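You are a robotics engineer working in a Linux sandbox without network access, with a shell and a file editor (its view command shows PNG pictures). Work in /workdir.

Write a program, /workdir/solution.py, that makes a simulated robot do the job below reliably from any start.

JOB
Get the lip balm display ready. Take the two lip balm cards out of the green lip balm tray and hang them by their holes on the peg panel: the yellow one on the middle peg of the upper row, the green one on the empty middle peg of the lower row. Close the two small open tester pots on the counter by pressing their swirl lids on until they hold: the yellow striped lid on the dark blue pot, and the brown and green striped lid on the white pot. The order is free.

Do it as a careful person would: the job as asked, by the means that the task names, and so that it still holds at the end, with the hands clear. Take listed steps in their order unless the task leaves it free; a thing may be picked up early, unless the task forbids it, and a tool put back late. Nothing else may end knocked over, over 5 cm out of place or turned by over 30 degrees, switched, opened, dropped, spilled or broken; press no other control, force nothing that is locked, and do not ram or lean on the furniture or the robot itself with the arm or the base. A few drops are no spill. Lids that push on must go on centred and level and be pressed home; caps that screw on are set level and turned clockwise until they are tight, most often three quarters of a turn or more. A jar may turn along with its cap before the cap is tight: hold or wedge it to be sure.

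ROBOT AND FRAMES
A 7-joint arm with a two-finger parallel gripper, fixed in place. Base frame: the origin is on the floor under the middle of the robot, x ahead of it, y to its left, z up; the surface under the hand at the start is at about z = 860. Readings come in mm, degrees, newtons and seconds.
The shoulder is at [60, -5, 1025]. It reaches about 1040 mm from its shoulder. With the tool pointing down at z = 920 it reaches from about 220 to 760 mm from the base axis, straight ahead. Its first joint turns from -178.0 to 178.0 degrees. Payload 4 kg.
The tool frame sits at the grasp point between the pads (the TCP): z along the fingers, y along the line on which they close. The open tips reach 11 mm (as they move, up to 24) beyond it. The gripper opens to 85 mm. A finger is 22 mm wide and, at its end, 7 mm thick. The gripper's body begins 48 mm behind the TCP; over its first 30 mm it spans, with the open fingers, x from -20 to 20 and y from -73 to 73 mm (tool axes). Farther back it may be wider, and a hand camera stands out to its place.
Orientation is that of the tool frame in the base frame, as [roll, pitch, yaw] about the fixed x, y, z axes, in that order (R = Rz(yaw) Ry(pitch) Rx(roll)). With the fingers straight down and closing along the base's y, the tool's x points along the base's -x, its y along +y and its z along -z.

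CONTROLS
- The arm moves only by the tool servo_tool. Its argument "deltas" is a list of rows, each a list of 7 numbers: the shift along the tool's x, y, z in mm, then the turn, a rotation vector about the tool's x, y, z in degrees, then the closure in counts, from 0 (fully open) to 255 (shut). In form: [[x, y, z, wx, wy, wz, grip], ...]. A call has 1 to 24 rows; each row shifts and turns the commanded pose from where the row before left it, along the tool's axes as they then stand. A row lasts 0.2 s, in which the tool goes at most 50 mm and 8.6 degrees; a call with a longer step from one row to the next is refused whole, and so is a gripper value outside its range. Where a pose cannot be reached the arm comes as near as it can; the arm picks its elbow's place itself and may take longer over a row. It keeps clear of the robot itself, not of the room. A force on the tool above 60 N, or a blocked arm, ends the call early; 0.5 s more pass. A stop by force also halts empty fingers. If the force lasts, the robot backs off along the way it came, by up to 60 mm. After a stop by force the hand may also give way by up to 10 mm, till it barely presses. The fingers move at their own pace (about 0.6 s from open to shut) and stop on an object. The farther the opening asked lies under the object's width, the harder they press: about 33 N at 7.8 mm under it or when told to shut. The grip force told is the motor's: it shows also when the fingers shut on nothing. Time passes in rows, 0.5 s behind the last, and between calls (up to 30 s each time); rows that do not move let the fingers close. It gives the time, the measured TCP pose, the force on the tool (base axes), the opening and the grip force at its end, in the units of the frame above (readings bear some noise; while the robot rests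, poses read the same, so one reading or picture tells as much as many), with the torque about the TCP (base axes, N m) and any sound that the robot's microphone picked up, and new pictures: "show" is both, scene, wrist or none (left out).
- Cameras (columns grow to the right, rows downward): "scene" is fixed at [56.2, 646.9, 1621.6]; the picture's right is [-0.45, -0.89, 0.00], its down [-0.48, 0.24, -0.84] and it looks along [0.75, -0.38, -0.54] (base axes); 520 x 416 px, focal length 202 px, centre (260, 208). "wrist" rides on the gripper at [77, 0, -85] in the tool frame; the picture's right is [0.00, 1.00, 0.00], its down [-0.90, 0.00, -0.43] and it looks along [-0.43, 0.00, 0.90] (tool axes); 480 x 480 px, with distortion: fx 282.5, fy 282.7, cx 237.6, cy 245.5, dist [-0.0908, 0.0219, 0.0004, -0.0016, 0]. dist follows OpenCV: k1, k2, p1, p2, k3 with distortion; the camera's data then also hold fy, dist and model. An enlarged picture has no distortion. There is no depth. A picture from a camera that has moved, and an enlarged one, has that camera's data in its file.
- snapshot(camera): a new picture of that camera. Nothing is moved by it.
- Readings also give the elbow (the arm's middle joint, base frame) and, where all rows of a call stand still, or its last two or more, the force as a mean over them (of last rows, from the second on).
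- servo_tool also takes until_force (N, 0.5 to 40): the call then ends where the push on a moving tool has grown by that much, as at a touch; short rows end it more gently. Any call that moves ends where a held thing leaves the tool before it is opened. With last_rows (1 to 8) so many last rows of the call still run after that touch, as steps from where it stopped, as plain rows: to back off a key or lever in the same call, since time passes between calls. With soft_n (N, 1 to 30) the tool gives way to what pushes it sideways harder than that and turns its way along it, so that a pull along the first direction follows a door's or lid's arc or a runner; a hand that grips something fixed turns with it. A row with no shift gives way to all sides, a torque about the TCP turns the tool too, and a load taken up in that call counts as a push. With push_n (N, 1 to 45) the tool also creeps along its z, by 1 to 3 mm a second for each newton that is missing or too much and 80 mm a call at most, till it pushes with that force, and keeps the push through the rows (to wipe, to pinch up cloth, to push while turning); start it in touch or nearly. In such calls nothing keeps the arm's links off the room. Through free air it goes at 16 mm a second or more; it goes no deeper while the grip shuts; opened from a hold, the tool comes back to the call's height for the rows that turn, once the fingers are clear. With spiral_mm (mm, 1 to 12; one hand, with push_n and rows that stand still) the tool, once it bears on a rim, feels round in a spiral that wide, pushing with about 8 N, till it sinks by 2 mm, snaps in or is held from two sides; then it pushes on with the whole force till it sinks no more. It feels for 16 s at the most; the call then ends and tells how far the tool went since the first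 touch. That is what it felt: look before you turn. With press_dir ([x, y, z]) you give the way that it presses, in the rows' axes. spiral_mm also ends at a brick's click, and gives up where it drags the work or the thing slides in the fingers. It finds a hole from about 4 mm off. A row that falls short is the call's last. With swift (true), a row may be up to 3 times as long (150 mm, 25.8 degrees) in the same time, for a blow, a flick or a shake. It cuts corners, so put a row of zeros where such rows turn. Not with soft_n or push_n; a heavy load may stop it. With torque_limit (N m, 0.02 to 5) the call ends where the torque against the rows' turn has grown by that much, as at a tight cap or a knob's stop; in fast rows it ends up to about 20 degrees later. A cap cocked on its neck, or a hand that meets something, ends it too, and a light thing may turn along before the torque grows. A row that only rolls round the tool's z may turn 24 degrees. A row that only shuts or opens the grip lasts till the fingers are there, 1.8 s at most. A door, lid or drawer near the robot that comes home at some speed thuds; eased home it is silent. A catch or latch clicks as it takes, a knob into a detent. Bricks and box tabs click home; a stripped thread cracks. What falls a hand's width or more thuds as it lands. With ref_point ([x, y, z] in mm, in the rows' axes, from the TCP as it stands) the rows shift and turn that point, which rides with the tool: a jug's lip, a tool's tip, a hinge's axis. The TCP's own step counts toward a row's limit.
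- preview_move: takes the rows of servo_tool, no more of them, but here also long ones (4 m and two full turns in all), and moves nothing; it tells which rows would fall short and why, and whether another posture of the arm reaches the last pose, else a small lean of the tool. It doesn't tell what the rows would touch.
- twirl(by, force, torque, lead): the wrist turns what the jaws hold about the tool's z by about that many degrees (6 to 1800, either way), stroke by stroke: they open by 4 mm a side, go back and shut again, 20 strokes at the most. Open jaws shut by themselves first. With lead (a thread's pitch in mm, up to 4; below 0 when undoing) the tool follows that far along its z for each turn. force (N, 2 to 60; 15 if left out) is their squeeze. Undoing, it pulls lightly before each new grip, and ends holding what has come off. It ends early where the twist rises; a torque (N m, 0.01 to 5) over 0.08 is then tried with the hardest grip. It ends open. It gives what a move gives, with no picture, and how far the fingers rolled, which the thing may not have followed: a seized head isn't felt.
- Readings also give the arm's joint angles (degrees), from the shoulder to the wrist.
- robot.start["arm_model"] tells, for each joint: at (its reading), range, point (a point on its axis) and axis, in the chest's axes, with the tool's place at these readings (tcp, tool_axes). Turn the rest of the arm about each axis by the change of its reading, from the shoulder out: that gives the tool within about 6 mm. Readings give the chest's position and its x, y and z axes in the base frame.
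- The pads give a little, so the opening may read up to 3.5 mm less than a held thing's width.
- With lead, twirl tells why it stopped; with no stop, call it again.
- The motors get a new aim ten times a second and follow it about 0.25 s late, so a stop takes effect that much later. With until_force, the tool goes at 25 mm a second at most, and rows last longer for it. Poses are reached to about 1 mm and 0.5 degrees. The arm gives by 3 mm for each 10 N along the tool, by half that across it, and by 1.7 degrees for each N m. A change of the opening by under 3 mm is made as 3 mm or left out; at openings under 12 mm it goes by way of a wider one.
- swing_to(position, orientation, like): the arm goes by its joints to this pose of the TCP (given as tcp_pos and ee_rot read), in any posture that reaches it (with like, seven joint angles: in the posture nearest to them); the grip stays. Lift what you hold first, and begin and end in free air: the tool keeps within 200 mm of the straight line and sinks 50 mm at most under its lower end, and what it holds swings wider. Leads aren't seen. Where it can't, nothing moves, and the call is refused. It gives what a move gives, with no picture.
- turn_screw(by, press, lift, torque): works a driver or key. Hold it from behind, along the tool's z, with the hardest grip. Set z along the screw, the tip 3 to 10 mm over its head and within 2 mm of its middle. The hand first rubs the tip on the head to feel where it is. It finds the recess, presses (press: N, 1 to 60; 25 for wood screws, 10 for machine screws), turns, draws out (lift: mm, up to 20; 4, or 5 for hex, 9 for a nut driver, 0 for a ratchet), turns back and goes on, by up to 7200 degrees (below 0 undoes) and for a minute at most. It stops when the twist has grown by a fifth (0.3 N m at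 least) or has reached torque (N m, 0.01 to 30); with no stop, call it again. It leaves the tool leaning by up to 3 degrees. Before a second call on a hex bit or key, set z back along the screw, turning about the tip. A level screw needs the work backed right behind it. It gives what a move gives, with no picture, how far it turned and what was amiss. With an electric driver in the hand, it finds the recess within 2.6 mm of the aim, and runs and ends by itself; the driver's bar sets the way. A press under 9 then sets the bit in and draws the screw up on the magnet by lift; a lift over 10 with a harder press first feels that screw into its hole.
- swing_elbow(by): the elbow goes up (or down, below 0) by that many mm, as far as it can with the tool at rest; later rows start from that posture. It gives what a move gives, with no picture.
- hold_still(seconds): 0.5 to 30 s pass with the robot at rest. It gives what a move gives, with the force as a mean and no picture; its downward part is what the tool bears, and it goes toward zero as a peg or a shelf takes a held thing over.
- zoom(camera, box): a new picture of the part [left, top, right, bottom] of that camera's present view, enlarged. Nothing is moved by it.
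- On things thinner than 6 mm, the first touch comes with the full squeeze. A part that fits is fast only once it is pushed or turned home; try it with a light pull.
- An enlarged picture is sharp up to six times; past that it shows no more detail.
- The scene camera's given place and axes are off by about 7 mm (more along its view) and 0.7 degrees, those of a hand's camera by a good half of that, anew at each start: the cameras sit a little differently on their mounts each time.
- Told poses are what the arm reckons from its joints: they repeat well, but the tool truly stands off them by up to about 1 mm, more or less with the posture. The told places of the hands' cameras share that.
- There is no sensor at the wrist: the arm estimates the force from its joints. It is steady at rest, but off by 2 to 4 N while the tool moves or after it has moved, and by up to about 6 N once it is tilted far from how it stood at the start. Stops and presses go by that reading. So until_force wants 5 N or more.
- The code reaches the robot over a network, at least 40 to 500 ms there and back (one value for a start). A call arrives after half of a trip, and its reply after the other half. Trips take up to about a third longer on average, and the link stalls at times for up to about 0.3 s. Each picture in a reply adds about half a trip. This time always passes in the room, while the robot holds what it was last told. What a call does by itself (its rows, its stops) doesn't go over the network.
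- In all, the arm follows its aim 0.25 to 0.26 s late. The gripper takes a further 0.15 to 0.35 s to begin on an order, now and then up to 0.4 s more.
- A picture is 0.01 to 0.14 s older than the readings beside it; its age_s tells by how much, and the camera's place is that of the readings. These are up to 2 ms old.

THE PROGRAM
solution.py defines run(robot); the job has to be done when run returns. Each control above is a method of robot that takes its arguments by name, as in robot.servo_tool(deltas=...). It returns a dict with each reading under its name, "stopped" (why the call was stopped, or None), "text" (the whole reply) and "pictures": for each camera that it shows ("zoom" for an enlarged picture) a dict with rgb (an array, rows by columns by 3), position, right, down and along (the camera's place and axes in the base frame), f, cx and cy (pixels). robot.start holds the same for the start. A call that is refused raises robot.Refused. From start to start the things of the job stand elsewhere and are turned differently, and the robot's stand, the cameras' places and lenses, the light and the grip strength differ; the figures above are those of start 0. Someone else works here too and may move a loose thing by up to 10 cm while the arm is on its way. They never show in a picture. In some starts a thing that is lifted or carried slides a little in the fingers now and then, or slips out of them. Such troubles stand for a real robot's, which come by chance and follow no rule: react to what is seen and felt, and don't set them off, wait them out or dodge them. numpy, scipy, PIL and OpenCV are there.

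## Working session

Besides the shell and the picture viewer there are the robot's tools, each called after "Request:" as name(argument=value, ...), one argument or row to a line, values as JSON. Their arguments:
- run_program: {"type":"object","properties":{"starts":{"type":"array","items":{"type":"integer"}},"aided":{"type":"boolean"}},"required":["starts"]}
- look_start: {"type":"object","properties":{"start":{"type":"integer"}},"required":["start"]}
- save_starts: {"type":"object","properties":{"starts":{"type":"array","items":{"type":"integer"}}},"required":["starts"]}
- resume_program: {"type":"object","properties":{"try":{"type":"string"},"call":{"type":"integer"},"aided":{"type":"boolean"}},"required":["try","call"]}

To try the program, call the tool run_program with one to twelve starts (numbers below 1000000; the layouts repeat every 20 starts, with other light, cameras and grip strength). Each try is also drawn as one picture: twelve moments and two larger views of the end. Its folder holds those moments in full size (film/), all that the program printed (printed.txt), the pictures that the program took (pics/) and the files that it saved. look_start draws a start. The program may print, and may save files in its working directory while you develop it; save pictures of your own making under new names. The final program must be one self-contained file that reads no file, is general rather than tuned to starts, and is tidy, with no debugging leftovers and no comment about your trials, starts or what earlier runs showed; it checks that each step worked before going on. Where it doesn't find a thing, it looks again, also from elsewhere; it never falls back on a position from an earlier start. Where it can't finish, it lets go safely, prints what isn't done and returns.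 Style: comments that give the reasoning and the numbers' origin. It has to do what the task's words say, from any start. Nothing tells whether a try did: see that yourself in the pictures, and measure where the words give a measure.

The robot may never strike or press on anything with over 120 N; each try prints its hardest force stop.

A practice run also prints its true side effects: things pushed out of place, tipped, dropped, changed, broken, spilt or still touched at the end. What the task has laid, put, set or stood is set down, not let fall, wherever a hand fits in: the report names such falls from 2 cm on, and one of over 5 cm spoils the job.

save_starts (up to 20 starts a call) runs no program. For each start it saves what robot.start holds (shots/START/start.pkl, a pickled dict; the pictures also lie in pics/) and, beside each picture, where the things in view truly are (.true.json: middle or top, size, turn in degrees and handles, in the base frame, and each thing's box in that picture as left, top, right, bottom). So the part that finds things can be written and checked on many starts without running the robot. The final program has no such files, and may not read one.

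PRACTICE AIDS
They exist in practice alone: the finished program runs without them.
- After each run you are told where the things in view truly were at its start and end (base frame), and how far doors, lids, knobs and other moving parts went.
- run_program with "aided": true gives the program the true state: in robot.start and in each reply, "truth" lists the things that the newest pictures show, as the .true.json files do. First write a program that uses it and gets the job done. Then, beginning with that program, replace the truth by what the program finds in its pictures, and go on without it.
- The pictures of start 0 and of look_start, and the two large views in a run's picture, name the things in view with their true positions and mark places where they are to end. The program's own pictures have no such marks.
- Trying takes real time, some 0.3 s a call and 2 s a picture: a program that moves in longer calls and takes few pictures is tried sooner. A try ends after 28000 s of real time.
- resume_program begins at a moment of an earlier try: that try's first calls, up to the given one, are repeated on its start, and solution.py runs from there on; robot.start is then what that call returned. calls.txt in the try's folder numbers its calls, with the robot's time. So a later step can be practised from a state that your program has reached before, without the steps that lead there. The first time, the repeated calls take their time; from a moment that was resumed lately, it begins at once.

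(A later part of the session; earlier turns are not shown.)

```bash
cd /workdir && cat src/0_doc.py src/a_head.py src/b_view.py src/e_arm.py
```

```text
"""Hang two lip balm cards on their pegs and press the lids on two tester pots.

All is found with the hand's camera, by fitting the things' known outlines to its pictures.
Each step looks at what it did, and starts afresh when a thing has moved or slipped.
Lengths are in mm, angles in degrees, forces in newtons.
"""

import warnings
from collections import namedtuple
from contextlib import suppress
from itertools import product

import cv2
import numpy as np
from scipy import ndimage
from scipy.spatial.transform import Rotation

COUNTER = 860.0
UP = np.array([0.0, 0.0, 1.0])


# ---------------------------------------------------------------- geometry

def turn(axis, degrees):
    return Rotation.from_euler(axis, degrees, degrees=True).as_matrix()


def heading(vector):
    return float(np.degrees(np.arctan2(vector[1], vector[0])))


def length(vector):
    return float(np.linalg.norm(vector))


def angle_between(first, second):
    return float(np.degrees(np.arctan2(length(np.cross(first, second)), first @ second)))


def apart(places, distance):
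    """The places without those that lie near an earlier one."""
    kept = []
    for place in places:
        if all(length((place - other)[:2]) > distance for other in kept):
            kept.append(place)
    return kept


class Pose(namedtuple("Pose", "p R")):
    """A frame: its origin p and its axes, the columns of R."""

    def at(self, points):
        """Points given in this frame, in the frame around it."""
        return np.asarray(points, float) @ self.R.T + self.p

    def __mul__(self, inner):
        return Pose(self.at(inner.p), self.R @ inner.R)

    def inverse(self):
        return Pose(-self.R.T @ self.p, self.R.T)

    def shifted(self, offset):
        return Pose(self.p + offset, self.R)

    def backed(self, distance):
        return self.shifted(-distance * self.R[:, 2])

    def changed(self, step):
        """Shifted by step[:3] and turned by step[3:], both in its own axes."""
        spin = Rotation.from_rotvec(step[3:], degrees=True).as_matrix()
        return Pose(self.at(step[:3]), self.R @ spin)

    def step_to(self, other):
        spin = Rotation.from_matrix(self.R.T @ other.R).as_rotvec(degrees=True)
        return np.r_[self.R.T @ (other.p - self.p), spin]


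def upright(point, yaw=0.0):
    return Pose(np.array(point, float), turn("z", yaw))


ORIGIN = upright([0, 0, 0])


def hand_axes(yaw, pitch=0.0):
    """Fingers down with the camera towards yaw, then raised that way by pitch."""
    return turn("z", yaw) @ turn("y", -pitch) @ np.diag([1.0, -1.0, -1.0])


def tool_pose(reply):
    axes = Rotation.from_euler("xyz", reply["ee_rot"], degrees=True).as_matrix()
    return Pose(np.array(reply["tcp_pos"], float), axes)


# ---------------------------------------------------------------- pictures

class View:
    """A wrist picture with its camera. Colours are relative to the counter's."""

    def __init__(self, picture, mount=ORIGIN, mount_error=ORIGIN, white=200.0, opening=np.inf):
        self.opening = opening
        self.rgb = (picture["rgb"] / white).astype(np.float32)
        axes = np.column_stack([picture["right"], picture["down"], picture["along"]])
        told = Pose(np.array(picture["position"], float), axes)
        self.tool = told * mount.inverse()
        self.camera = told * mount_error
        self.focal = np.array([picture["f"], picture.get("fy", picture["f"])])
        self.centre = np.array([picture["cx"], picture["cy"]])
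        self.dist = np.array(picture.get("dist", np.zeros(5)), float)

    def local(self, points):
        return (np.asarray(points, float) - self.camera.p) @ self.camera.R

    def pixels(self, points):
        local = self.local(points)
        depth = np.maximum(local[..., 2], 1.0)
        # Far outside the picture the lens polynomial means nothing.
        x, y = np.clip(local[..., 0] / depth, -2, 2), np.clip(local[..., 1] / depth, -2, 2)
        k1, k2, p1, p2, k3 = self.dist
        r2 = x * x + y * y
        gain = 1 + r2 * (k1 + r2 * (k2 + r2 * k3))
        bent = np.stack([x * gain + 2 * p1 * x * y + p2 * (r2 + 2 * x * x),
                         y * gain + 2 * p2 * x * y + p1 * (r2 + 2 * y * y)], -1)
        return bent * self.focal + self.centre

    def rays(self, pixels):
        matrix = np.array([[self.focal[0], 0, self.centre[0]],
                           [0, self.focal[1], self.centre[1]], [0, 0, 1]])
        flat = cv2.undistortPoints(np.array(pixels, float).reshape(-1, 1, 2), matrix, self.dist)
        return np.c_[flat[:, 0], np.ones(len(flat))] @ self.camera.R.T

    def shows(self, points):
        """Which points lie in the picture and are not hidden by the gripper."""
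        x, y, z = np.moveaxis(self.local(points), -1, 0)
        pixels = self.pixels(points)
        inside = np.all((pixels > 2) & (pixels < np.array(self.rgb.shape[1::-1]) - 3), -1) & (z > 1)
        # The finger tips, 115 to 130 mm from the lens, rise the higher in the picture
        # the more they are shut; the palm fills its bottom.
        above = y < np.interp(self.opening, [30, 60, 85], [0.08, 0.11, 0.17]) * z
        between = (np.abs(x) < self.opening / 2 / 130 * z) & (y < 0.55 * z)
        return inside & (above | between)

    def colours(self, points):
        return sample(self.rgb, self.pixels(points))


def sample(image, pixels):
    """An image's values at any array of pixel places."""
    count = pixels.size // 2
    rows = np.resize(pixels.astype(np.float32), (count // 1024 + 1, 1024, 2))
    values = cv2.remap(image, rows, None, cv2.INTER_LINEAR, borderMode=cv2.BORDER_REPLICATE)
    return values.reshape(-1, *image.shape[2:])[:count].reshape(pixels.shape[:-1] + image.shape[2:])


# An outline is an array of points on a thing's edges, each with a second point
# 1 mm farther along the edge.

def line(start, end, spacing=4.0):
    start, end = np.array(start, float), np.array(end, float)
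    size = length(end - start)
    points = np.linspace(start, end, max(2, int(size / spacing) + 1))
    return np.stack([points, points + (end - start) / size], 1)


def arc(centre, radius, first=0, last=360, spacing=10):
    angles = np.radians(np.arange(first + spacing / 2, last, spacing))
    out = np.c_[np.cos(angles), np.sin(angles), 0 * angles]
    points = centre + radius * out
    return np.stack([points, points + np.cross(UP, out)], 1)


def mirrored(*parts):
    """The outlines together with their mirror images in the plane y = 0."""
    half = np.concatenate(parts)
    return np.concatenate([half, half * [1, -1, 1]])


def across(view, edges):
    """Where edges lie in a picture, their normals there, and pixels per mm."""
    pixels = view.pixels(edges)
    along = pixels[:, 1] - pixels[:, 0]
    along /= np.linalg.norm(along, axis=1, keepdims=True) + 1e-9
    scale = view.focal[0] / np.maximum(view.local(edges[:, 0])[:, 2], 1.0)
    return pixels[:, 0], along[:, ::-1] * [1, -1], scale


def contrast(view, pixels, normals, scale, gap=0.12):
    """The colour step between gap mm on either side of edges, over about 1 mm along them."""
    along = normals[..., ::-1] * [1, -1] * np.maximum(0.4 * scale, 1.0)[..., None]
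    gap = normals * np.maximum(gap * scale, 1.0)[..., None]
    step = sum(sample(view.rgb, pixels + k * along + gap) - sample(view.rgb, pixels + k * along - gap)
               for k in (-1, 0, 1))
    return np.linalg.norm(step, axis=-1) / 3


def edge_scores(views, outline, pose, offsets, clear, gap):
    """How much contrast an outline lies on at each of these offsets."""
    edges = pose.at(outline)
    score = np.zeros(len(offsets))
    for view in views:
        shown = edges[view.shows(edges[:, 0])]
        if len(shown):
            _, normals, scale = across(view, shown)
            steps = contrast(view, view.pixels(shown[:, 0] + offsets[:, None]), normals, scale, gap)
            score += np.tanh(steps / clear).sum(1)
    return score


def slide_outline(views, outline, pose, offsets, clear=0.1, gap=0.12):
    """The pose shifted by that offset at which the outline lies on most contrast."""
    return pose.shifted(offsets[np.argmax(edge_scores(views, outline, pose, offsets, clear, gap))])


def grid(*axes):
    """All combinations of the given x, y and z values."""
    return np.stack(np.meshgrid(*axes, indexing="ij"), -1).reshape(-1, len(axes)).astype(float)


def span(reach, spacing):
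    count = int(round(reach / spacing))
    return np.arange(-count, count + 1) * spacing


def fit_outline(views, outline, pose, spread, reaches, clear=0.1):
    """Move an outline onto the edges nearby, searching less far each time.

    spread tells how far the pose may be off in each of its six freedoms (0 holds
    one fixed), clear the contrast of a good edge. Returns the pose and the share
    of the outline in view that ends on an edge.
    """
    spread = np.array(spread, float)
    free, step, support = spread > 0, np.zeros(6), 0.0
    for reach in reaches:
        found = []
        for view in views:
            edges = pose.changed(step).at(outline)
            shown = view.shows(edges[:, 0])
            if shown.sum() < 4:
                continue
            pixels, normals, scale = across(view, edges[shown])
            reach_px = np.maximum(reach * scale, 2.0)
            shifts = np.linspace(-1, 1, 41)[:, None] * reach_px
            steps = contrast(view, pixels + shifts[..., None] * normals, normals, scale)
            best = np.argmax(steps * (1 - 0.5 * (shifts / reach_px) ** 2), 0)
            peak = steps[best, np.arange(len(best))]
            # The middle of the peak's upper part is steadier than its top.
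            near = np.abs(np.arange(41)[:, None] - best) <= 10
            mass = np.maximum(steps - 0.6 * peak, 0) * near + 1e-9
            shift = (mass * shifts).sum(0) / mass.sum(0)
            found.append((view, outline[shown, 0], pixels + shift[:, None] * normals,
                          normals / reach_px[:, None], np.minimum(peak / clear, 1.0)))
        if not found:
            return pose, 0.0
        weights = np.concatenate([item[-1] for item in found])

        def misses(step):
            moved = pose.changed(step)
            return np.concatenate([((view.pixels(moved.at(points)) - hits) * normals).sum(1)
                                   for view, points, hits, normals, _ in found])

        for _ in range(4):
            miss = misses(step)
            slopes = np.column_stack([(misses(step + 0.01 * unit) - miss) / 0.01 for unit in np.eye(6)[free]])
            trust = weights / (0.25 ** 2 + miss ** 2)
            normal = slopes.T @ (slopes * trust[:, None]) + np.diag(spread[free] ** -2)
            step[free] -= np.linalg.solve(normal, slopes.T @ (trust * miss) + step[free] / spread[free] ** 2)
        support = float(np.mean((np.abs(misses(step)) < 0.35) & (weights > 0.5)))
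    return pose.changed(step), support


# The open fingers as the wrist camera sees them: the end of each pad with its
# rounded corner, and its lower edge (tool axes).
FINGERS = mirrored(line([10.0, 43.5, 9.5], [10.0, 48.0, 9.5], 0.5),
                   line([7.0, 42.5, 11.0], [-5.0, 42.5, 11.0], 1.5),
                   line([-11.0, 42.5, 2.0], [-11.0, 42.5, -14.0], 2.0))


def find_mount_error(pictures, mount):
    """How the camera is shifted and rolled on its mount, seen from the open fingers.

    The fingers are the same in all pictures, so keeping each pixel's brightest
    value leaves them dark on a light ground.
    """
    view = View(dict(pictures[0], rgb=np.max([p["rgb"] for p in pictures], 0)), mount)
    fingers = mount.inverse().at(FINGERS)
    offsets = grid(span(9, 0.6), span(9, 0.6), span(15, 1.5)) @ view.camera.R.T
    pose = slide_outline([view], fingers, view.camera, offsets, 0.5)
    pose, support = fit_outline([view], fingers, pose, [3, 3, 3, 0, 0, 1], (1.5, 1.0, 0.8), 0.15)
    return pose.inverse() * view.camera if support > 0.5 else ORIGIN


def find_white(pictures):
    """The counter's colour: of all light things it is the least warm large one."""
    rgb = np.concatenate([p["rgb"][:280].reshape(-1, 3) for p in pictures]).astype(float)
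    # Overexposed pixels have lost their colour.
    rgb = rgb[rgb.max(1) < 250]
    light = rgb[rgb.sum(1) > 0.75 * np.percentile(rgb.sum(1), 90)]
    coolness = light[:, 2] / light[:, 0]
    return np.median(light[coolness >= np.percentile(coolness, 75)], 0)


# Glare adds grey, so colours are told apart by differences, not by ratios.

def yellowness(rgb):
    """Counts the brown tray and the beige floor as nothing."""
    red, green, blue = np.moveaxis(rgb, -1, 0)
    return green - blue - np.abs(red - green)


def lemonness(rgb):
    """The yellow card holds 0.35 times as much blue as red, the yellow returns bin only 0.2."""
    return np.minimum(yellowness(rgb), 2.5 * (rgb[..., 2] - 0.23 * rgb[..., 0]))


def greenness(rgb):
    return rgb[..., 1] - rgb[..., 0]


def brightness(rgb):
    return rgb.mean(-1)


def tint(rgb):
    return rgb.max(-1) - rgb.min(-1)


def ink(rgb):
    """How dark the fine print is in a picture, where it stands well inside white paper."""
    grey, soft = brightness(rgb), cv2.GaussianBlur(rgb, (0, 0), 3.5)
    paper = cv2.morphologyEx(grey, cv2.MORPH_CLOSE, np.ones((11, 11))) + 1e-3
    white = (tint(soft) < 0.12) & (brightness(soft) > np.maximum(0.42 * ndimage.maximum_filter(grey, 25), 0.25))
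    # The grain alone makes up to 0.03.
    return cv2.GaussianBlur((1 - grey / paper) * ndimage.minimum_filter(white, 9), (0, 0), 1.5) - 0.03


def plan(view, height, spacing, centre=None, reach=450):
    """A picture redrawn as a level map: its points, their colours, which are in view."""
    if centre is None:
        ray = view.rays([[view.centre[0], 0.7 * view.centre[1]]])[0]
        centre = view.camera.p + ray * (height - view.camera.p[2]) / min(ray[2], -0.3)
    steps = span(reach, spacing)
    points = grid(centre[0] + steps, centre[1] + steps, [height]).reshape(len(steps), len(steps), 3)
    return points, view.colours(points), view.shows(points)


def peaks(score, least, apart):
    """Indices of a map's local peaks, best first."""
    top = (score == ndimage.maximum_filter(score, apart)) & (score > least)
    return sorted(map(tuple, np.argwhere(top)), key=lambda index: -score[index])


class Pattern:
    """Points of a thing where a colour measure is high, and others where it is low.

    The measure is cut off at full, so that a match scores 1 at best in any light.
    A flat thing's pattern shows only on the side that it is facing.
    """

    def __init__(self, measure, full, high, low, facing=(0, 0, 0)):
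        self.facing = np.array(facing)
        self.measure = lambda view: cv2.GaussianBlur(np.clip(measure(view.rgb) / full, 0, 1) - 0.5, (0, 0), 1.0)
        self.points = np.concatenate([high, low])
        self.weights = np.r_[np.full(len(high), 1 / len(high)), np.full(len(low), -1 / len(low))]

    def patches(self, view, height, size):
        """Places at one height where the measure is high over about size mm, with their scores."""
        points, _, shown = plan(view, height, size / 10)
        score = cv2.GaussianBlur(sample(self.measure(view) + 0.5, view.pixels(points)) * shown, (0, 0), 5)
        return [(float(score[index]), points[index]) for index in peaks(score, 0.12, 15)]

    def match(self, views, pose, spread, rounds=12, count=400):
        """The best pose near a given one and its score, by ever narrower random trials."""
        chance = np.random.default_rng(0)
        maps = [self.measure(view) for view in views]
        steps = chance.normal(size=(4 * count, 6)) * spread
        for _ in range(rounds):
            spins = Rotation.from_rotvec(steps[:, 3:], degrees=True).as_matrix()
            points = pose.at(self.points @ spins.transpose(0, 2, 1) + steps[:, None, :3])
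            faces = spins @ self.facing @ pose.R.T
            scores = np.mean([(sample(values, view.pixels(points)) * view.shows(points)) @ self.weights
                              * (faces @ (view.camera.p - pose.p) >= 0) for view, values in zip(views, maps)], 0)
            best = steps[np.argsort(-scores)[:count // 10]]
            mixes = chance.integers(len(best), size=(3, count))
            steps = np.r_[best, best[mixes[0] // 2] + 0.6 * (best[mixes[1]] - best[mixes[2]])]
        return pose.changed(best[0]), float(scores.max())


# ---------------------------------------------------------------- the arm

class Failed(Exception):
    """A step did not work out; the text says why."""


class Slipped(Failed):
    """The held thing has left the fingers."""


class Hopeless(Failed):
    """Another try would end the same way."""


# From the arm model: the shoulder's place and the lengths of upper arm, forearm and hand.
SHOULDER = np.array([60.0, 0.0, 1025.0])
UPPER_ARM, FOREARM, HAND = 420.8, 314.4, 309.5


def bearing(point):
    return heading(point - SHOULDER)


def joints_for(pose):
    """Joint angles with the elbow up, or None where the arm cannot take that pose."""
    wrist = pose.at([0, 0, -HAND]) - SHOULDER
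    reach = length(wrist)
    # The elbow joint's stops, at 2 and 145 degrees, with a margin.
    if not 252 < reach < 728:
        return None
    lean = np.degrees(np.arctan2(length(wrist[:2]), wrist[2]))
    upper, fore = (np.degrees(np.arccos((a * a + reach * reach - b * b) / (2 * a * reach)))
                   for a, b in ((UPPER_ARM, FOREARM), (FOREARM, UPPER_ARM)))
    hand = (turn("z", heading(wrist)) @ turn("y", lean + fore)).T @ pose.R @ turn("z", 180)
    roll, bend, spin = -heading(hand[:, 2]), angle_between(hand[:, 2], UP), heading(-hand[2])
    joints = np.array([heading(wrist), lean - upper, 0, upper + fore, roll, bend, spin])
    return joints if bend < 114 and abs(spin) < 172 else None


def strain(pose):
    """By how many degrees a pose has the wrist too straight or rolled too far to move freely."""
    joints = joints_for(pose)
    return np.inf if joints is None else max(0.0, 22 - joints[5]) + max(0.0, abs(joints[4]) - 85)


def awkwardness(pose):
    """Also counts, in degrees, how far a pose takes the arm towards its joints' stops."""
    return strain(pose) + np.maximum(np.abs(joints_for(pose)) - [60, 55, 0, 120, 55, 85, 130], 0).sum()


def closure_for(opening):
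    return int(np.clip(3 * (85 - opening), 0, 255))


def finger_tips(opening):
    """How far the tips reach beyond the TCP; measured by touching the counter."""
    return np.interp(opening, [32, 47, 68, 85], [23.5, 21.5, 17, 11])


def hand_boxes(opening):
    """Boxes around the hand, as lowest and highest corners in the tool's axes.

    From the tips back: pads, finger backs, links, knuckles, wrist and camera. Each box
    runs on behind the wrist, so that they also hold the way in.
    """
    half, tips = opening / 2, finger_tips(opening)
    high = np.array([[11, half + 8, tips], [14, half + 16, tips - 22], [20, half + 30, tips - 42],
                     [20, 60 + 0.15 * opening, -48], [45, 45, -78], [100, 35, -70]])
    low = np.c_[-high[:, :2], np.full(len(high), -HAND)]
    low[-1, 0] = 0
    return low, high


def around_base(angle, radius, height, pitch=0.0):
    """A pose of the hand that faces away from the shoulder."""
    return Pose(upright([*SHOULDER[:2], 0], angle).at([radius, 0, height]), hand_axes(angle, pitch))


def arc_between(start, goal, spacing=80):
    """Poses on a way round the base; the wrist turns through its middle, not its stop."""
    def polar(pose):
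        angle = bearing(pose.p)
        spin = Rotation.from_matrix(hand_axes(angle).T @ pose.R).as_rotvec(degrees=True)
        return np.r_[angle, length((pose.p - SHOULDER)[:2]), pose.p[2], spin]

    first, last = polar(start), polar(goal)
    count = 1 + int(max(length(goal.p - start.p) / spacing, length(last[3:] - first[3:]) / 45))
    return [around_base(*mix[:3]).changed(np.r_[0, 0, 0, mix[3:]])
            for mix in np.linspace(first, last, count + 1)[1:]]


class Arm:
    """Moves to poses in the base frame and takes pictures with the hand's camera."""

    def __init__(self, robot):
        self.robot, self.reply = robot, robot.start
        # Rows add up on the commanded pose, not on the measured one, so it is kept here.
        self.aim = self.pose
        self.closure, self.holding = 0, False
        self.picture = robot.start["pictures"]["wrist"]
        self.mount = self.pose.inverse() * View(self.picture).camera
        self.mount_error, self.white = ORIGIN, 200.0

    @property
    def pose(self):
        return tool_pose(self.reply)

    @property
    def heard(self):
        return self.reply.get("heard") or ""

    def check_hold(self):
        if self.holding and (self.reply["gripper_force"] < 0.7 or self.reply["grip_width"] < 15
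                             or "left the tool" in (self.reply["stopped"] or "")):
            self.holding = False
            raise Slipped("it slipped out of the fingers")

    def move(self, *goals, pace=45.0, touch=None):
        """Go straight from goal to goal, pace mm to a row. False if a touch ended it."""
        poses = [self.aim]
        for goal in goals:
            start, step = poses[-1], poses[-1].step_to(goal)
            count = 1 + int(max(length(step[:3]) / pace, length(step[3:]) / min(pace / 2, 8.0)))
            poses += [start.changed(step * k / count) for k in range(1, count + 1)]
        while len(poses) > 1:
            part, poses = poses[:25], poses[24:]
            rows = [[*map(float, a.step_to(b)), self.closure] for a, b in zip(part, part[1:])]
            self.reply = self.robot.servo_tool(deltas=rows, **({"until_force": touch} if touch else {}))
            self.aim, stopped = part[-1], self.reply["stopped"]
            lack = self.pose.step_to(self.aim)
            if stopped and touch and "left the tool" not in stopped:
                # The command stays on its line, as far along as the tool has come.
                way = part[0].step_to(part[-1])
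                share = part[0].step_to(self.pose)[:3] @ way[:3] / (way[:3] @ way[:3])
                self.aim = part[0].changed(share * way)
            elif stopped or length(lack[:3]) > 30 or length(lack[3:]) > 5 or "short by" in self.reply["text"]:
                self.aim = self.pose
                self.check_hold()
                raise Failed(f"the arm did not get through ({stopped or 'out of reach'})")
            self.check_hold()
            if stopped:
                return False
        return True

    def travel(self, goal, height=COUNTER + 130):
        """Go to a pose above all that stands on the counter; the returns bin is 85 mm high."""
        start, end = (pose.shifted(UP * max(0.0, height - pose.p[2])) for pose in (self.aim, goal))
        self.move(start, *arc_between(start, end), goal)

    def swing(self, goal, like=None):
        """Go by the joints, as a rule into the posture with the elbow up. For free air only."""
        with warnings.catch_warnings(action="ignore"):
            angles = Rotation.from_matrix(goal.R).as_euler("xyz", degrees=True)
        try:
            self.reply = self.robot.swing_to(position=goal.p.tolist(), orientation=angles.tolist(),
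                                             like=like or joints_for(goal).tolist())
            self.aim = self.pose if self.reply["stopped"] else goal
        except self.robot.Refused:
            self.travel(goal)

    def rest(self):
        """Draw the hand up and in, to the middle of all the joints' ranges."""
        goal = around_base(np.clip(bearing(self.aim.p), -45, 45), 385, 1220, 22)
        with suppress(Failed):
            self.travel(goal, COUNTER + 220)
        self.swing(goal)

    def raise_elbow(self):
        """Rows let the elbow drift sideways, which costs reach."""
        if abs(self.reply["joint angles"][2]) > 25:
            self.reply = self.robot.swing_elbow(by=200)

    def grip(self, closure):
        self.closure = closure
        self.reply = self.robot.servo_tool(deltas=[[0, 0, 0, 0, 0, 0, closure]])
        self.check_hold()

    def take(self):
        self.holding = True
        self.grip(255)

    def let_go(self, closure):
        """A hard grip is eased in steps; sprung open at once, it can flick a lid away."""
        self.holding, width = False, self.reply["grip_width"]
        if self.reply["gripper_force"] > 18 and width > 15:
            for wider in (-2.5, 0.5, 3.5):
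                self.grip(closure_for(width + wider))
        self.grip(closure)

    def withdraw(self):
        """Set down whatever is still held, open the fingers a little and draw them back."""
        with suppress(Failed):
            if self.holding:
                self.move(self.aim.shifted((COUNTER - self.aim.p[2]) * UP), pace=5, touch=6)
        self.let_go(min(self.closure, closure_for(max(self.reply["grip_width"] + 10, 52))))
        with suppress(Failed):
            self.move(self.aim.backed(60), pace=25)
            # After a stop the commanded pose is only roughly known; this sets it outright.
            self.swing(self.pose, self.reply["joint angles"])

    def view(self, picture):
        return View(picture, self.mount, self.mount_error, self.white, self.reply["grip_width"])

    def snapshot(self):
        return self.robot.snapshot(camera="wrist")["pictures"]["wrist"]

    def look(self):
        return self.view(self.snapshot())

    def zoom(self, point, size):
        """An enlarged picture, about size mm wide, around a point."""
        whole = self.view(self.picture)
        whole.camera = self.pose * self.mount * self.mount_error
        # An 80 pixel box is enlarged six times; a smaller one shows no more.
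        half = int(np.clip(size / 2 * whole.focal[0] / max(whole.local(point)[2], 50.0), 40, 200))
        u, v = np.clip(whole.pixels(point), half, np.array(whole.rgb.shape[1::-1]) - half).astype(int).tolist()
        reply = self.robot.zoom(camera="wrist", box=[u - half, v - half, u + half, v + half])
        return self.view(reply["pictures"]["zoom"])
```

```bash
cd /workdir && cat src/f_station.py src/g_hang.py
```

```text
# ---------------------------------------------------------------- the work place

def block(x, y, z, spacing=20):
    """Points that fill a box, given by its three ranges."""
    return grid(*(np.linspace(low, high, 1 + int(np.ceil((high - low) / spacing))) for low, high in (x, y, z)))


def rim(depth, width, front, back):
    """The upper edge of an open box, with the heights of its front and back walls."""
    x, y = depth / 2, width / 2
    return mirrored(line([-x, 3, front], [-x, y, front], 6), line([-x, y, front], [x, y, back], 6),
                    line([x, 3, back], [x, y, back], 6))


# Measured from pictures, in the panel's frame brought down to the counter: the price checker,
# its display, the shelves at the counter's left end, the back wall, the pegs, the cards on them.
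FURNITURE = np.concatenate([
    block((-372, -60), (-447, -228), (30, 50)), block((-125, -50), (-450, -230), (180, 320)),
    block((-330, 136), (395, 395), (0, 700)), block((136, 136), (-350, 395), (0, 680)),
    grid(np.arange(0, 136, 15), [-220, 0, 220], [320, 500]),
    block((45, 125), (175, 265), (200, 515)), block((45, 125), (-265, -175), (200, 515)),
    block((5, 125), (-45, 45), (380, 515))])
RIMS = {"tray": rim(150, 320, 25, 60), "bin": rim(200, 170, 85, 85)}


class Station:
    """What is known of the counter and the things on it, and the looking that tells it."""

    def __init__(self, arm):
        self.arm = arm
        pictures = []
        arm.let_go(0)
        for angle in (-35, 10, 55):
            arm.swing(around_base(angle, 385, 1220, 22))
            pictures.append(arm.snapshot())
        arm.mount_error, arm.white = find_mount_error(pictures, arm.mount), find_white(pictures)
        self.views, self.surveys = [arm.view(picture) for picture in pictures], 0
        self.panel, overview = self.find_panel()
        self.counter = self.panel.shifted((COUNTER - TIP_HEIGHT) * UP)
        self.boxes = self.find_boxes(self.views + [overview])
        self.places = {kind: place for kind in (YELLOW_LID, GREEN_LID, BLUE_POT, WHITE_POT)
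                       for place in self.spots(kind, self.views)[:1]}

    def find_panel(self):
        """Look over the top of the panel; the yellow card and the yellow bin stand before it."""
        yellow = [bearing(place) for view in self.views
                  for score, place in YELLOW_CARD.front.patches(view, COUNTER, 40) if score > 0.75]
        ahead = np.mean(yellow) - 15 if yellow else 0.0
        for aside in (0, -25, 25, -50):
            self.arm.swing(around_base(ahead + aside, 500, 1600, 76))
            panel, score = find_panel(self.arm.look())
            if score > 0.6:
                self.arm.travel(panel * Pose(np.array([-240.0, 0, 220]), hand_axes(0, 72)))
                view = self.arm.look()
                panel, score = find_panel(view)
                if score > 0.85:
                    return panel, view
        raise Failed("the peg panel was not found")

    def find_boxes(self, views):
        """The poses of the tray and of the returns bin behind it, from their rims."""
        boxes, front = {}, -550.0
        for name, sideways in (("tray", (-30, 220)), ("bin", (-170, 50))):
            half = RIMS[name][:, 0, 0].max()
            offsets = block((front + half, 136 - half), sideways, (0, 0), 6) @ self.counter.R.T
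            pose = slide_outline(views, RIMS[name][::3], self.counter, offsets, 0.4, 4.0)
            boxes[name], support = fit_outline(views, RIMS[name], pose, [5, 5, 0, 0, 0, 3], (8, 4), 0.1)
            print(" walls", boxes[name].p, heading(boxes[name].R[:, 0]), support)
            front = min(self.counter.inverse().at(pose.p)[0] + half, -70.0)
        return boxes

    # -- room

    def within(self, place):
        """Whether a place is on the counter, left of the price checker or in front of it."""
        x, y, _ = self.counter.inverse().at(place)
        return -635 < x < 136 and y < 365 and y > (-500 if x < -380 else -225)

    def walls(self):
        return np.concatenate([pose.at(RIMS[name][:, 0] * [1, 1, share])
                               for name, pose in self.boxes.items() for share in (1, 0.7, 0.4)])

    def obstacles(self, but=()):
        rounds = [place + arc([0, 0, height], 16, spacing=45)[:, 0] for kind, place in self.places.items()
                  if kind not in but for height in ((13, 37) if kind.is_lid else (13,))]
        return np.concatenate([self.counter.at(FURNITURE), self.walls(), *rounds])

    def clearance(self, pose, opening, but=()):
        """How much room the hand has at a pose: under 0 where it collides or cannot get."""
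        if joints_for(pose) is None:
            return -np.inf
        low, high = hand_boxes(opening)
        points = pose.inverse().at(self.obstacles(but))
        points = points[np.abs(points[:, :2]).max(1) < 150, None]
        lowest = np.minimum(low * pose.R[2], high * pose.R[2]).sum(1) + pose.p[2] - COUNTER
        return np.maximum(low - points, points - high).max(-1).min(initial=lowest[1:].min())

    def free_places(self, near, radius, but=()):
        """Places with that much bare counter around them, the nearest first."""
        places = self.counter.at(block((radius - 615, -100), (-400, 350 - radius), (0, 0), 40))
        obstacles = self.obstacles(but)
        obstacles = obstacles[obstacles[:, 2] < COUNTER + 100, :2]
        free = [place for place in places if np.linalg.norm(obstacles - place[:2], axis=1).min() > radius]
        return sorted(free, key=lambda place: length(place - near))

    def approach(self, goal, height=COUNTER + 130):
        """Travel to a pose that may call for a large turn of the hand.

        Rows would wind the joints up to their stops, so that turn is made by a swing, in
        the free air near the base.
        """
        arm, joints = self.arm, joints_for(goal)
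        arm.raise_elbow()
        if joints is None or np.abs(joints - arm.reply["joint angles"])[2:].max() > 75:
            turned = [Pose(around_base(bearing(goal.p), radius, z).p, goal.R)
                      for radius in range(250, 551, 50) for z in (1140, 1200, 1260)]
            arm.rest()
            arm.swing(min((pose for pose in turned if self.clearance(pose, 85) > 80),
                          key=awkwardness, default=arm.aim))
        arm.travel(goal, height)

    # -- looking

    def look_at(self, place, offset=(0, 0, 260)):
        """A picture of a place from an offset (outwards, left, up), or from as near as is safe."""
        camera = upright(np.r_[place[:2], COUNTER], bearing(place)).at(offset)
        inwards = self.counter.at([-400, 40, max(offset[2], 260)]) - camera
        for share in np.arange(0, 1, 0.08):
            eye = upright(camera + share * inwards, bearing(camera + share * inwards))
            ahead, left, up = eye.inverse().at(place)
            roll, slant = np.degrees(np.arctan2([left, ahead], [-up, np.hypot(left, up)]))
            # The camera looks 25 degrees farther down than the fingers point.
            for pitch in slant + np.array([28, 13, 0, 40]):
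                axes = eye.R @ turn("x", roll) @ hand_axes(0, pitch)
                pose = Pose(eye.p - axes @ self.arm.mount.p, axes)
                # A fallen card may stand on end, 125 mm high.
                pose = pose.shifted(max(0.0, COUNTER + 140 - pose.p[2]) * UP)
                if not strain(pose) and self.clearance(pose, 85) > 20:
                    self.approach(pose)
                    return self.arm.look()
        self.arm.rest()
        return self.arm.look()

    def survey(self):
        """New pictures of the whole work place, each time from elsewhere."""
        self.surveys += 1
        offset = (0, (0, 80, -80)[self.surveys % 3], 340)
        self.arm.let_go(0)
        self.views = [self.look_at(self.counter.at([x, y, 0]), offset)
                      for x, y in ((-100, -60), (-100, 180), (-480, 170), (-480, -170))]
        # The boxes are light, and may have been nudged or moved.
        for name, known in self.boxes.items():
            for reach in (0, 102):
                offsets = grid(span(reach, 6), span(reach, 6), [0])
                pose = slide_outline(self.views, RIMS[name][::3], known, offsets, 0.4, 4.0)
                pose, support = fit_outline(self.views, RIMS[name], pose, [10, 10, 0, 0, 0, 3], (14, 8, 4), 0.1)
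                print(" walls", pose.p, heading(pose.R[:, 0]), support)
                if support > 0.45:
                    self.boxes[name] = pose
                    break
        return self.views

    def spots(self, kind, views):
        """Places that look like a lid or pot of that kind, the likeliest first."""
        found = [spot for view in views for spot in spot_round_things(view)[kind] if self.within(spot[1])]
        return [place for _, place in sorted(found, key=lambda spot: -spot[0])]


# ---------------------------------------------------------------- hanging the cards

Grasp = namedtuple("Grasp", "pose width")


def blister_grasp(spin=0, lean=0, roll=0):
    """A pose of the hand, in a card's frame, for taking it by its blister, and its width there.

    The blister is a drop, 33 mm tall and 68 mm long. Its round part, 47 mm wide, lies 24 mm
    below the card's middle. Closed on it, the finger tips are about 21.5 mm beyond the TCP.
    Their lowest corner stays 2 mm over the card.
    """
    middle, width = (-16, 68) if abs(spin) == 90 else (-24, 47)
    rise = 2 + np.abs(np.sin(np.radians([lean, roll]))) @ [11, width / 2 + 10]
    axes = hand_axes(spin, lean) @ turn("x", roll)
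    return Grasp(Pose(np.array([middle, 0, rise]), axes).backed(finger_tips(width)), width)


def pinch_axes(yaw, slope, spin):
    """Fingers that point towards yaw and so many degrees down, one above the other."""
    return hand_axes(yaw, 90 - slope) @ turn("z", spin)


class CardHanger:
    """Takes a card by its blister and threads it on its peg."""

    GRASP = blister_grasp()
    # The fingers come down this much wider than the blister.
    PLAY = 14
    # Where to pinch a card: x and y on its rim, the way in, and how far the blister lets a finger in.
    PINCHES = ((62.5, 20, 180, 22), (60, 43, -135, 24), (30, 45, -90, 20),
               (-25, 45, -90, 17), (-60, 43, -45, 22), (-62.5, 30, 0, 20))

    def __init__(self, station):
        self.station, self.arm = station, station.arm
        self.pegs, self.homes = {}, {}

    def hang(self, card):
        if card not in self.pegs:
            self.pegs[card] = self.find_peg(card)
        peg, pose = self.pegs[card], self.find(card, self.station.views)
        if pose.R[2, 2] < 0:
            pose = self.find(card, [self.station.look_at(self.turn_over(pose))])
        if pose.R[2, 2] < 0:
            raise Slipped("it still lies face down")
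        self.homes.setdefault(card, pose)
        grasp = self.choose_grasp(pose)
        if grasp is not self.GRASP:
            # It lies awkwardly, so it is first laid where the usual grasp has room.
            pose = self.lay_down(card, self.pick(card, pose, grasp), grasp)
            pose = self.find(card, [self.station.look_at(pose.p)])
        held = self.pick(card, pose, self.GRASP)
        try:
            self.arm.travel(self.on_tip(peg, held, -50), COUNTER)
            # A card that slips at the peg may be on it already.
            with suppress(Slipped):
                self.thread(card, peg, held)
        except Failed:
            if self.arm.holding:
                del self.pegs[card]
                self.arm.move(self.arm.aim.backed(50), pace=15)
                self.lay_down(card, held, self.GRASP)
            raise
        if not self.hangs(card, peg):
            raise Slipped("it does not hang on its peg")

    # -- finding

    def find_peg(self, card):
        """The panel's frame at the tip of the card's peg.

        The tip is seen from where the slot will be, so that the errors of arm and camera
        are the same for both and cancel.
        """
        for sides in ((-35, 0, 35), (45, 15, -25)):
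            guess, views = self.station.panel.shifted(-card.drop * UP), []
            for side in sides:
                pose = guess * TIP * upright([0, side, 10]) * upright(-SLOT) * self.GRASP.pose
                self.arm.move(pose) if views else self.arm.travel(pose)
                views.append(self.arm.zoom(guess.p, 60))
            tip, support = find_tip(views, guess)
            print(" peg", tip, support)
            if support > 0.55:
                return Pose(tip, guess.R)
            self.arm.move(self.arm.aim.backed(120))
            self.station.panel = self.station.find_panel()[0]
        raise Failed("its peg was not found")

    def measure(self, card, pose, spread):
        """The pose of a card before the fingers, near a guess, or None if it is not there."""
        views = [self.arm.look()]
        fits = [fit_card(views, pose, CARD_EDGES)]
        if fits[0][1] < 0.95:
            # A squeezed card looks a few percent narrower.
            guesses = pose, card.front.match(views, pose, spread)[0]
            fits += [fit_card(views, guess, CARD_EDGES * [1, narrowed, 1])
                     for guess in guesses for narrowed in (1, 0.98, 0.95)]
        fitted, support = max(fits, key=lambda fit: fit[1])
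        print(" card", fitted.p, fitted.R[:, 0], fitted.R[:, 2], [round(f[1], 2) for f in fits])
        return fitted if support > 0.6 else None

    def spots(self, card, views):
        """Poses that the card may have on the counter, with their quality, the best first."""
        found = []
        for side in (card.front, CARD_BACK):
            patches = sorted((patch for view in views for patch in side.patches(view, COUNTER + 25, 40)
                              if self.station.within(patch[1])), key=lambda patch: -patch[0])
            for place in apart([place for _, place in patches], 60)[:5]:
                pose, quality = search_card(side, views, place)
                if quality > 0.45 and COUNTER - 15 < pose.p[2] < COUNTER + 120:
                    print(" spot", pose.p, pose.R[:, 0], pose.R[:, 2], round(quality, 2))
                    found.append((pose, quality))
                    if quality > 0.78:
                        return found[-1:]
        return sorted(found, key=lambda fit: -fit[1])

    def find(self, card, views):
        """Look closely at the likeliest places, and survey anew if it is at none of them."""
        for again in range(3):
            spots = self.spots(card, self.station.survey() if again else views)
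            for rough in [pose for pose, quality in spots[:2] if again or quality > 0.6]:
                facing = turn("z", -bearing(rough.p)) @ (np.sign(rough.R[2, 2] + 0.1) * rough.R[:, 2] + UP)
                seen = []
                # A second picture, from nearer the base, settles what the first leaves in doubt.
                for offset, needed in (([0, 0, 0], 0.85), ([-90, 50, -20], 0.62)):
                    seen.append(self.station.look_at(rough.p, 260 * facing / length(facing) + offset))
                    for pose, quality in self.spots(card, seen)[:1]:
                        if quality > needed:
                            return pose
        raise Hopeless("it was not found")

    # -- handling

    def room(self, pose, grasp):
        """The hand's clearance at a card and lifted from it."""
        return min(self.station.clearance((pose * grasp.pose).shifted(up * UP), grasp.width + self.PLAY)
                   for up in (0, 50, 110))

    def choose_grasp(self, pose):
        """The usual grasp if it has room, else the one with most room and least slant."""
        print(" room", self.room(pose, self.GRASP))
        if self.room(pose, self.GRASP) > 2:
            return self.GRASP
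        options = []
        spins = (0, 25, -25, 45, -45, 90, -90, 135, -135, 155, -155, 180)
        for angles in product(spins, (0, 20, -20, 45, -45), (0, 15, -15)):
            room = self.room(pose, blister_grasp(*angles))
            # The drop's pointed end gives the worst hold.
            effort = 6 * abs(np.sin(np.radians(angles[0]))) + np.abs(angles) @ [0.01, 0.04, 0.2]
            options.append((min(room, 12) - effort, room, angles))
        _, room, angles = max(options)
        print(" grasp", angles, room)
        if room < -4:
            raise Hopeless("it lies where the hand has no room")
        return blister_grasp(*angles) if any(angles) else self.GRASP

    def pick(self, card, pose, grasp):
        """Take the card and lift it clear; returns its pose in the tool's frame."""
        arm, walls = self.arm, self.station.walls()
        arm.let_go(closure_for(grasp.width + self.PLAY))
        self.station.approach((pose * grasp.pose).backed(55))
        for distance in (4, 0):
            # Someone may move the card meanwhile; the usual grasp keeps it in view on the way down.
            expected = pose
            if grasp is self.GRASP:
                pose = self.measure(card, pose, [2, 2, 2, 2, 2, 2])
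            if not pose or length(expected.step_to(pose)) > 10:
                raise Failed("it was not where it had been seen")
            if not arm.move((pose * grasp.pose).backed(distance), pace=15, touch=8) and distance:
                raise Failed("something was in the fingers' way")
        arm.grip(closure_for(grasp.width - (4 if grasp is self.GRASP else 0)))
        self.tighten()
        held = arm.pose.inverse() * pose
        # Up over the nearest walls, then out from under the pegs.
        top = walls[np.linalg.norm(walls - pose.p, axis=1) < 130, 2].max(initial=COUNTER + 40)
        lifted = arm.aim.shifted((top + 20 - pose.at(WHOLE_CARD[:, 0])[:, 2].min()) * UP)
        under = max(0.0, self.station.panel.inverse().at(pose.p)[0] + 130)
        arm.move(lifted, lifted.shifted(-under * self.station.panel.R[:, 0]))
        self.tighten()
        return held

    def tighten(self):
        """Shut in the least steps, of 3 mm or about 7 N, until the hold is good enough.

        From about 14 N on the blister dents, and at a dent of 4 mm it cracks.
        """
        arm = self.arm
        while arm.reply["gripper_force"] < 5.5 and arm.closure < 160:
            arm.grip(arm.closure + 9)
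        arm.holding = True
        arm.check_hold()

    def lay_down(self, card, held, grasp):
        """Lay a held card where it came from, or on a free part of the counter; returns where."""
        arm, home = self.arm, self.homes[card]
        spots = [upright(place + UP, bearing(place) + aside)
                 for place in self.station.free_places(home.p, 85)[:8] for aside in (0, 60, -60, 120, -120)]
        for spot in [home] + spots:
            if min(self.room(spot, grasp), self.room(spot, self.GRASP)) > 2:
                self.station.approach((spot * held.inverse()).shifted(20 * UP), COUNTER + 160)
                arm.move(arm.aim.shifted(-26 * UP), pace=4, touch=5)
                arm.let_go(closure_for(grasp.width + self.PLAY))
                arm.move(arm.aim.backed(50))
                return spot
        raise Failed("there was no room to lay it down")

    def choose_pinch(self, pose):
        """For a card on its blister: the hand's pose, opening and spin at an edge.

        The blister holds the edges 2 to 4 cm over the counter, so one finger fits under them.
        """
        options = []
        for (x, y, inwards, depth), side, aside, slope, spin in product(
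                self.PINCHES, (1, -1), (0, 20, -20), range(25, 90, 10), (90, -90)):
            edge = pose.at([x, side * y, 0])
            axes = pinch_axes(heading(pose.R @ turn("z", side * inwards + aside)[:, 0]), slope, spin)
            down = -np.sign(axes[2, 1]) * axes[:, 1]
            # The lower finger passes 4 mm under the edge, and the upper one stays over the card.
            opening = max(40, 4 + (2 + depth * axes[:, 2] @ pose.R[:, 2]) / max(down @ pose.R[:, 2], 0.01))
            goal = Pose(edge - (opening / 2 - 4) * down, axes).backed(finger_tips(opening) - depth)
            if opening < 85 and (edge + depth * axes[:, 2] + 11 * down)[2] > COUNTER:
                room = min(self.station.clearance(goal.shifted(up * UP), opening) for up in (0, 100))
                if room > -4:
                    effort = 0.15 * slope + 0.03 * abs(aside) + 0.1 * (awkwardness(goal) - edge[2] - 3 * depth)
                    options.append((effort - min(room, 6), (goal, opening, spin)))
        if not options:
            raise Hopeless("it lies face down where the hand has no room")
        return min(options, key=lambda option: option[0])[1]

    def pinch(self, pose, goal, opening):
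        arm = self.arm
        arm.let_go(closure_for(opening))
        self.station.approach(goal.backed(45))
        if not arm.move(goal, pace=6, touch=12):
            raise Failed("something was in the fingers' way")
        # The card swings into line with the pads as they shut. Where that takes its far edge down,
        # the hand rises meanwhile. The swing may stop the arm, as if the card had left it.
        rise = np.clip(200 * goal.R[:, 2] @ pose.R[:, 2], 3, 70)
        arm.closure = 255
        with suppress(Failed):
            arm.move(arm.aim.shifted(rise * UP), pace=rise / 12)
        arm.move(goal.shifted(170 * UP), pace=20)

    def turn_over(self, pose):
        """Lay a card that has fallen on its blister on its back; returns where."""
        arm, station = self.arm, self.station
        at_edge, opening, spin = self.choose_pinch(pose)
        print(" pinch", at_edge.R[:, 2], opening, spin)
        self.pinch(pose, at_edge, opening)
        options = []
        for place, aside in product(station.free_places(pose.p, 85), range(-90, 91, 30)):
            # Sloping by 30 degrees, the card's far edge just reaches the counter.
            goal = Pose(place + 20 * UP, pinch_axes(bearing(place) + aside, 30, -spin)).backed(70)
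            if all(station.clearance(at, 45) > 2 for at in (goal, goal.backed(70), goal.shifted(130 * UP))):
                options.append((awkwardness(goal), goal, place))
        if not options:
            raise Failed("there was no room to turn it over")
        _, goal, place = min(options, key=lambda option: option[0])
        station.approach(goal.shifted(40 * UP), COUNTER + 220)
        arm.move(goal, pace=4, touch=5)
        arm.let_go(closure_for(45))
        arm.move(arm.aim.backed(70), pace=10)
        arm.rest()
        arm.let_go(0)
        return place

    @staticmethod
    def slot_at(peg, held, ahead, down, pitch=90 - BEND):
        """The hand's pose that has the slot so far beyond and below the peg's tip."""
        return peg * Pose(np.array([ahead, 0, -down]), turn("y", -pitch)) * upright(-SLOT) * held.inverse()

    def on_tip(self, peg, held, depth):
        return self.slot_at(peg, held, depth * np.cos(np.radians(BEND)), depth * np.sin(np.radians(BEND)))

    def thread(self, card, peg, held):
        arm = self.arm

        def slot_seen():
            """The slot's place in the tip's frame. The card may have slid in the fingers."""
            nonlocal held
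            self.tighten()
            pose = self.measure(card, arm.pose * held, [3, 3, 2, 4, 4, 4])
            if not pose:
                raise Failed("it was not seen in the fingers")
            held = arm.pose.inverse() * pose
            print(" slot", (peg * TIP).inverse().at(pose.at(SLOT)), held.p)
            return (peg * TIP).inverse().at(pose.at(SLOT))

        for _ in range(4):
            arm.move(self.on_tip(peg, held, -14), pace=20)
            slot_seen()
            # What the arm lacks of its aim now, it will still lack 2 cm farther on.
            lag = arm.aim.p - arm.pose.p
            arm.move(*(self.on_tip(peg, held, depth).shifted(lag) for depth in (-7, 7)), pace=7)
            # A tip that misses the slot holds the card back. The slot leaves the rod
            # 2 mm above and below, and 11 mm to each side.
            above, aside, before = slot_seen()
            if before < -3.5 and abs(above) < 3 and abs(aside) < 11:
                # Down the bent end, then 3 cm along the level rod, 7.4 mm under the tip.
                arm.move(self.on_tip(peg, held, 13).shifted(lag),
                         self.slot_at(peg, held, 40, 7.4, 65).shifted(lag), pace=7)
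                return
        raise Failed("its hole did not go over the peg")

    def hangs(self, card, peg):
        """Let go, draw back and see whether the rod runs through the card's slot."""
        self.arm.let_go(closure_for(self.GRASP.width + self.PLAY))
        viewpoint = self.slot_at(peg, self.GRASP.pose.inverse(), 40, 7.4, 65).backed(70)
        self.arm.move(self.arm.aim.backed(50), viewpoint, pace=25)
        hanging = peg * Pose(np.array([40, 0, -9.5]), turn("y", -90)) * upright(-SLOT)
        for _ in range(3):
            pose = self.measure(card, hanging, [3, 5, 15, 6, 12, 5])
            if pose:
                ahead, aside, up = peg.inverse().at(pose.at(SLOT))
                print(" hangs", ahead, aside, up)
                if 5 < ahead < 90 and abs(aside) < 14 and abs(up + 9.5) < 12:
                    return True
            self.arm.move(self.arm.aim.shifted(peg.R @ [-15, 0, 10]))
        return False
```

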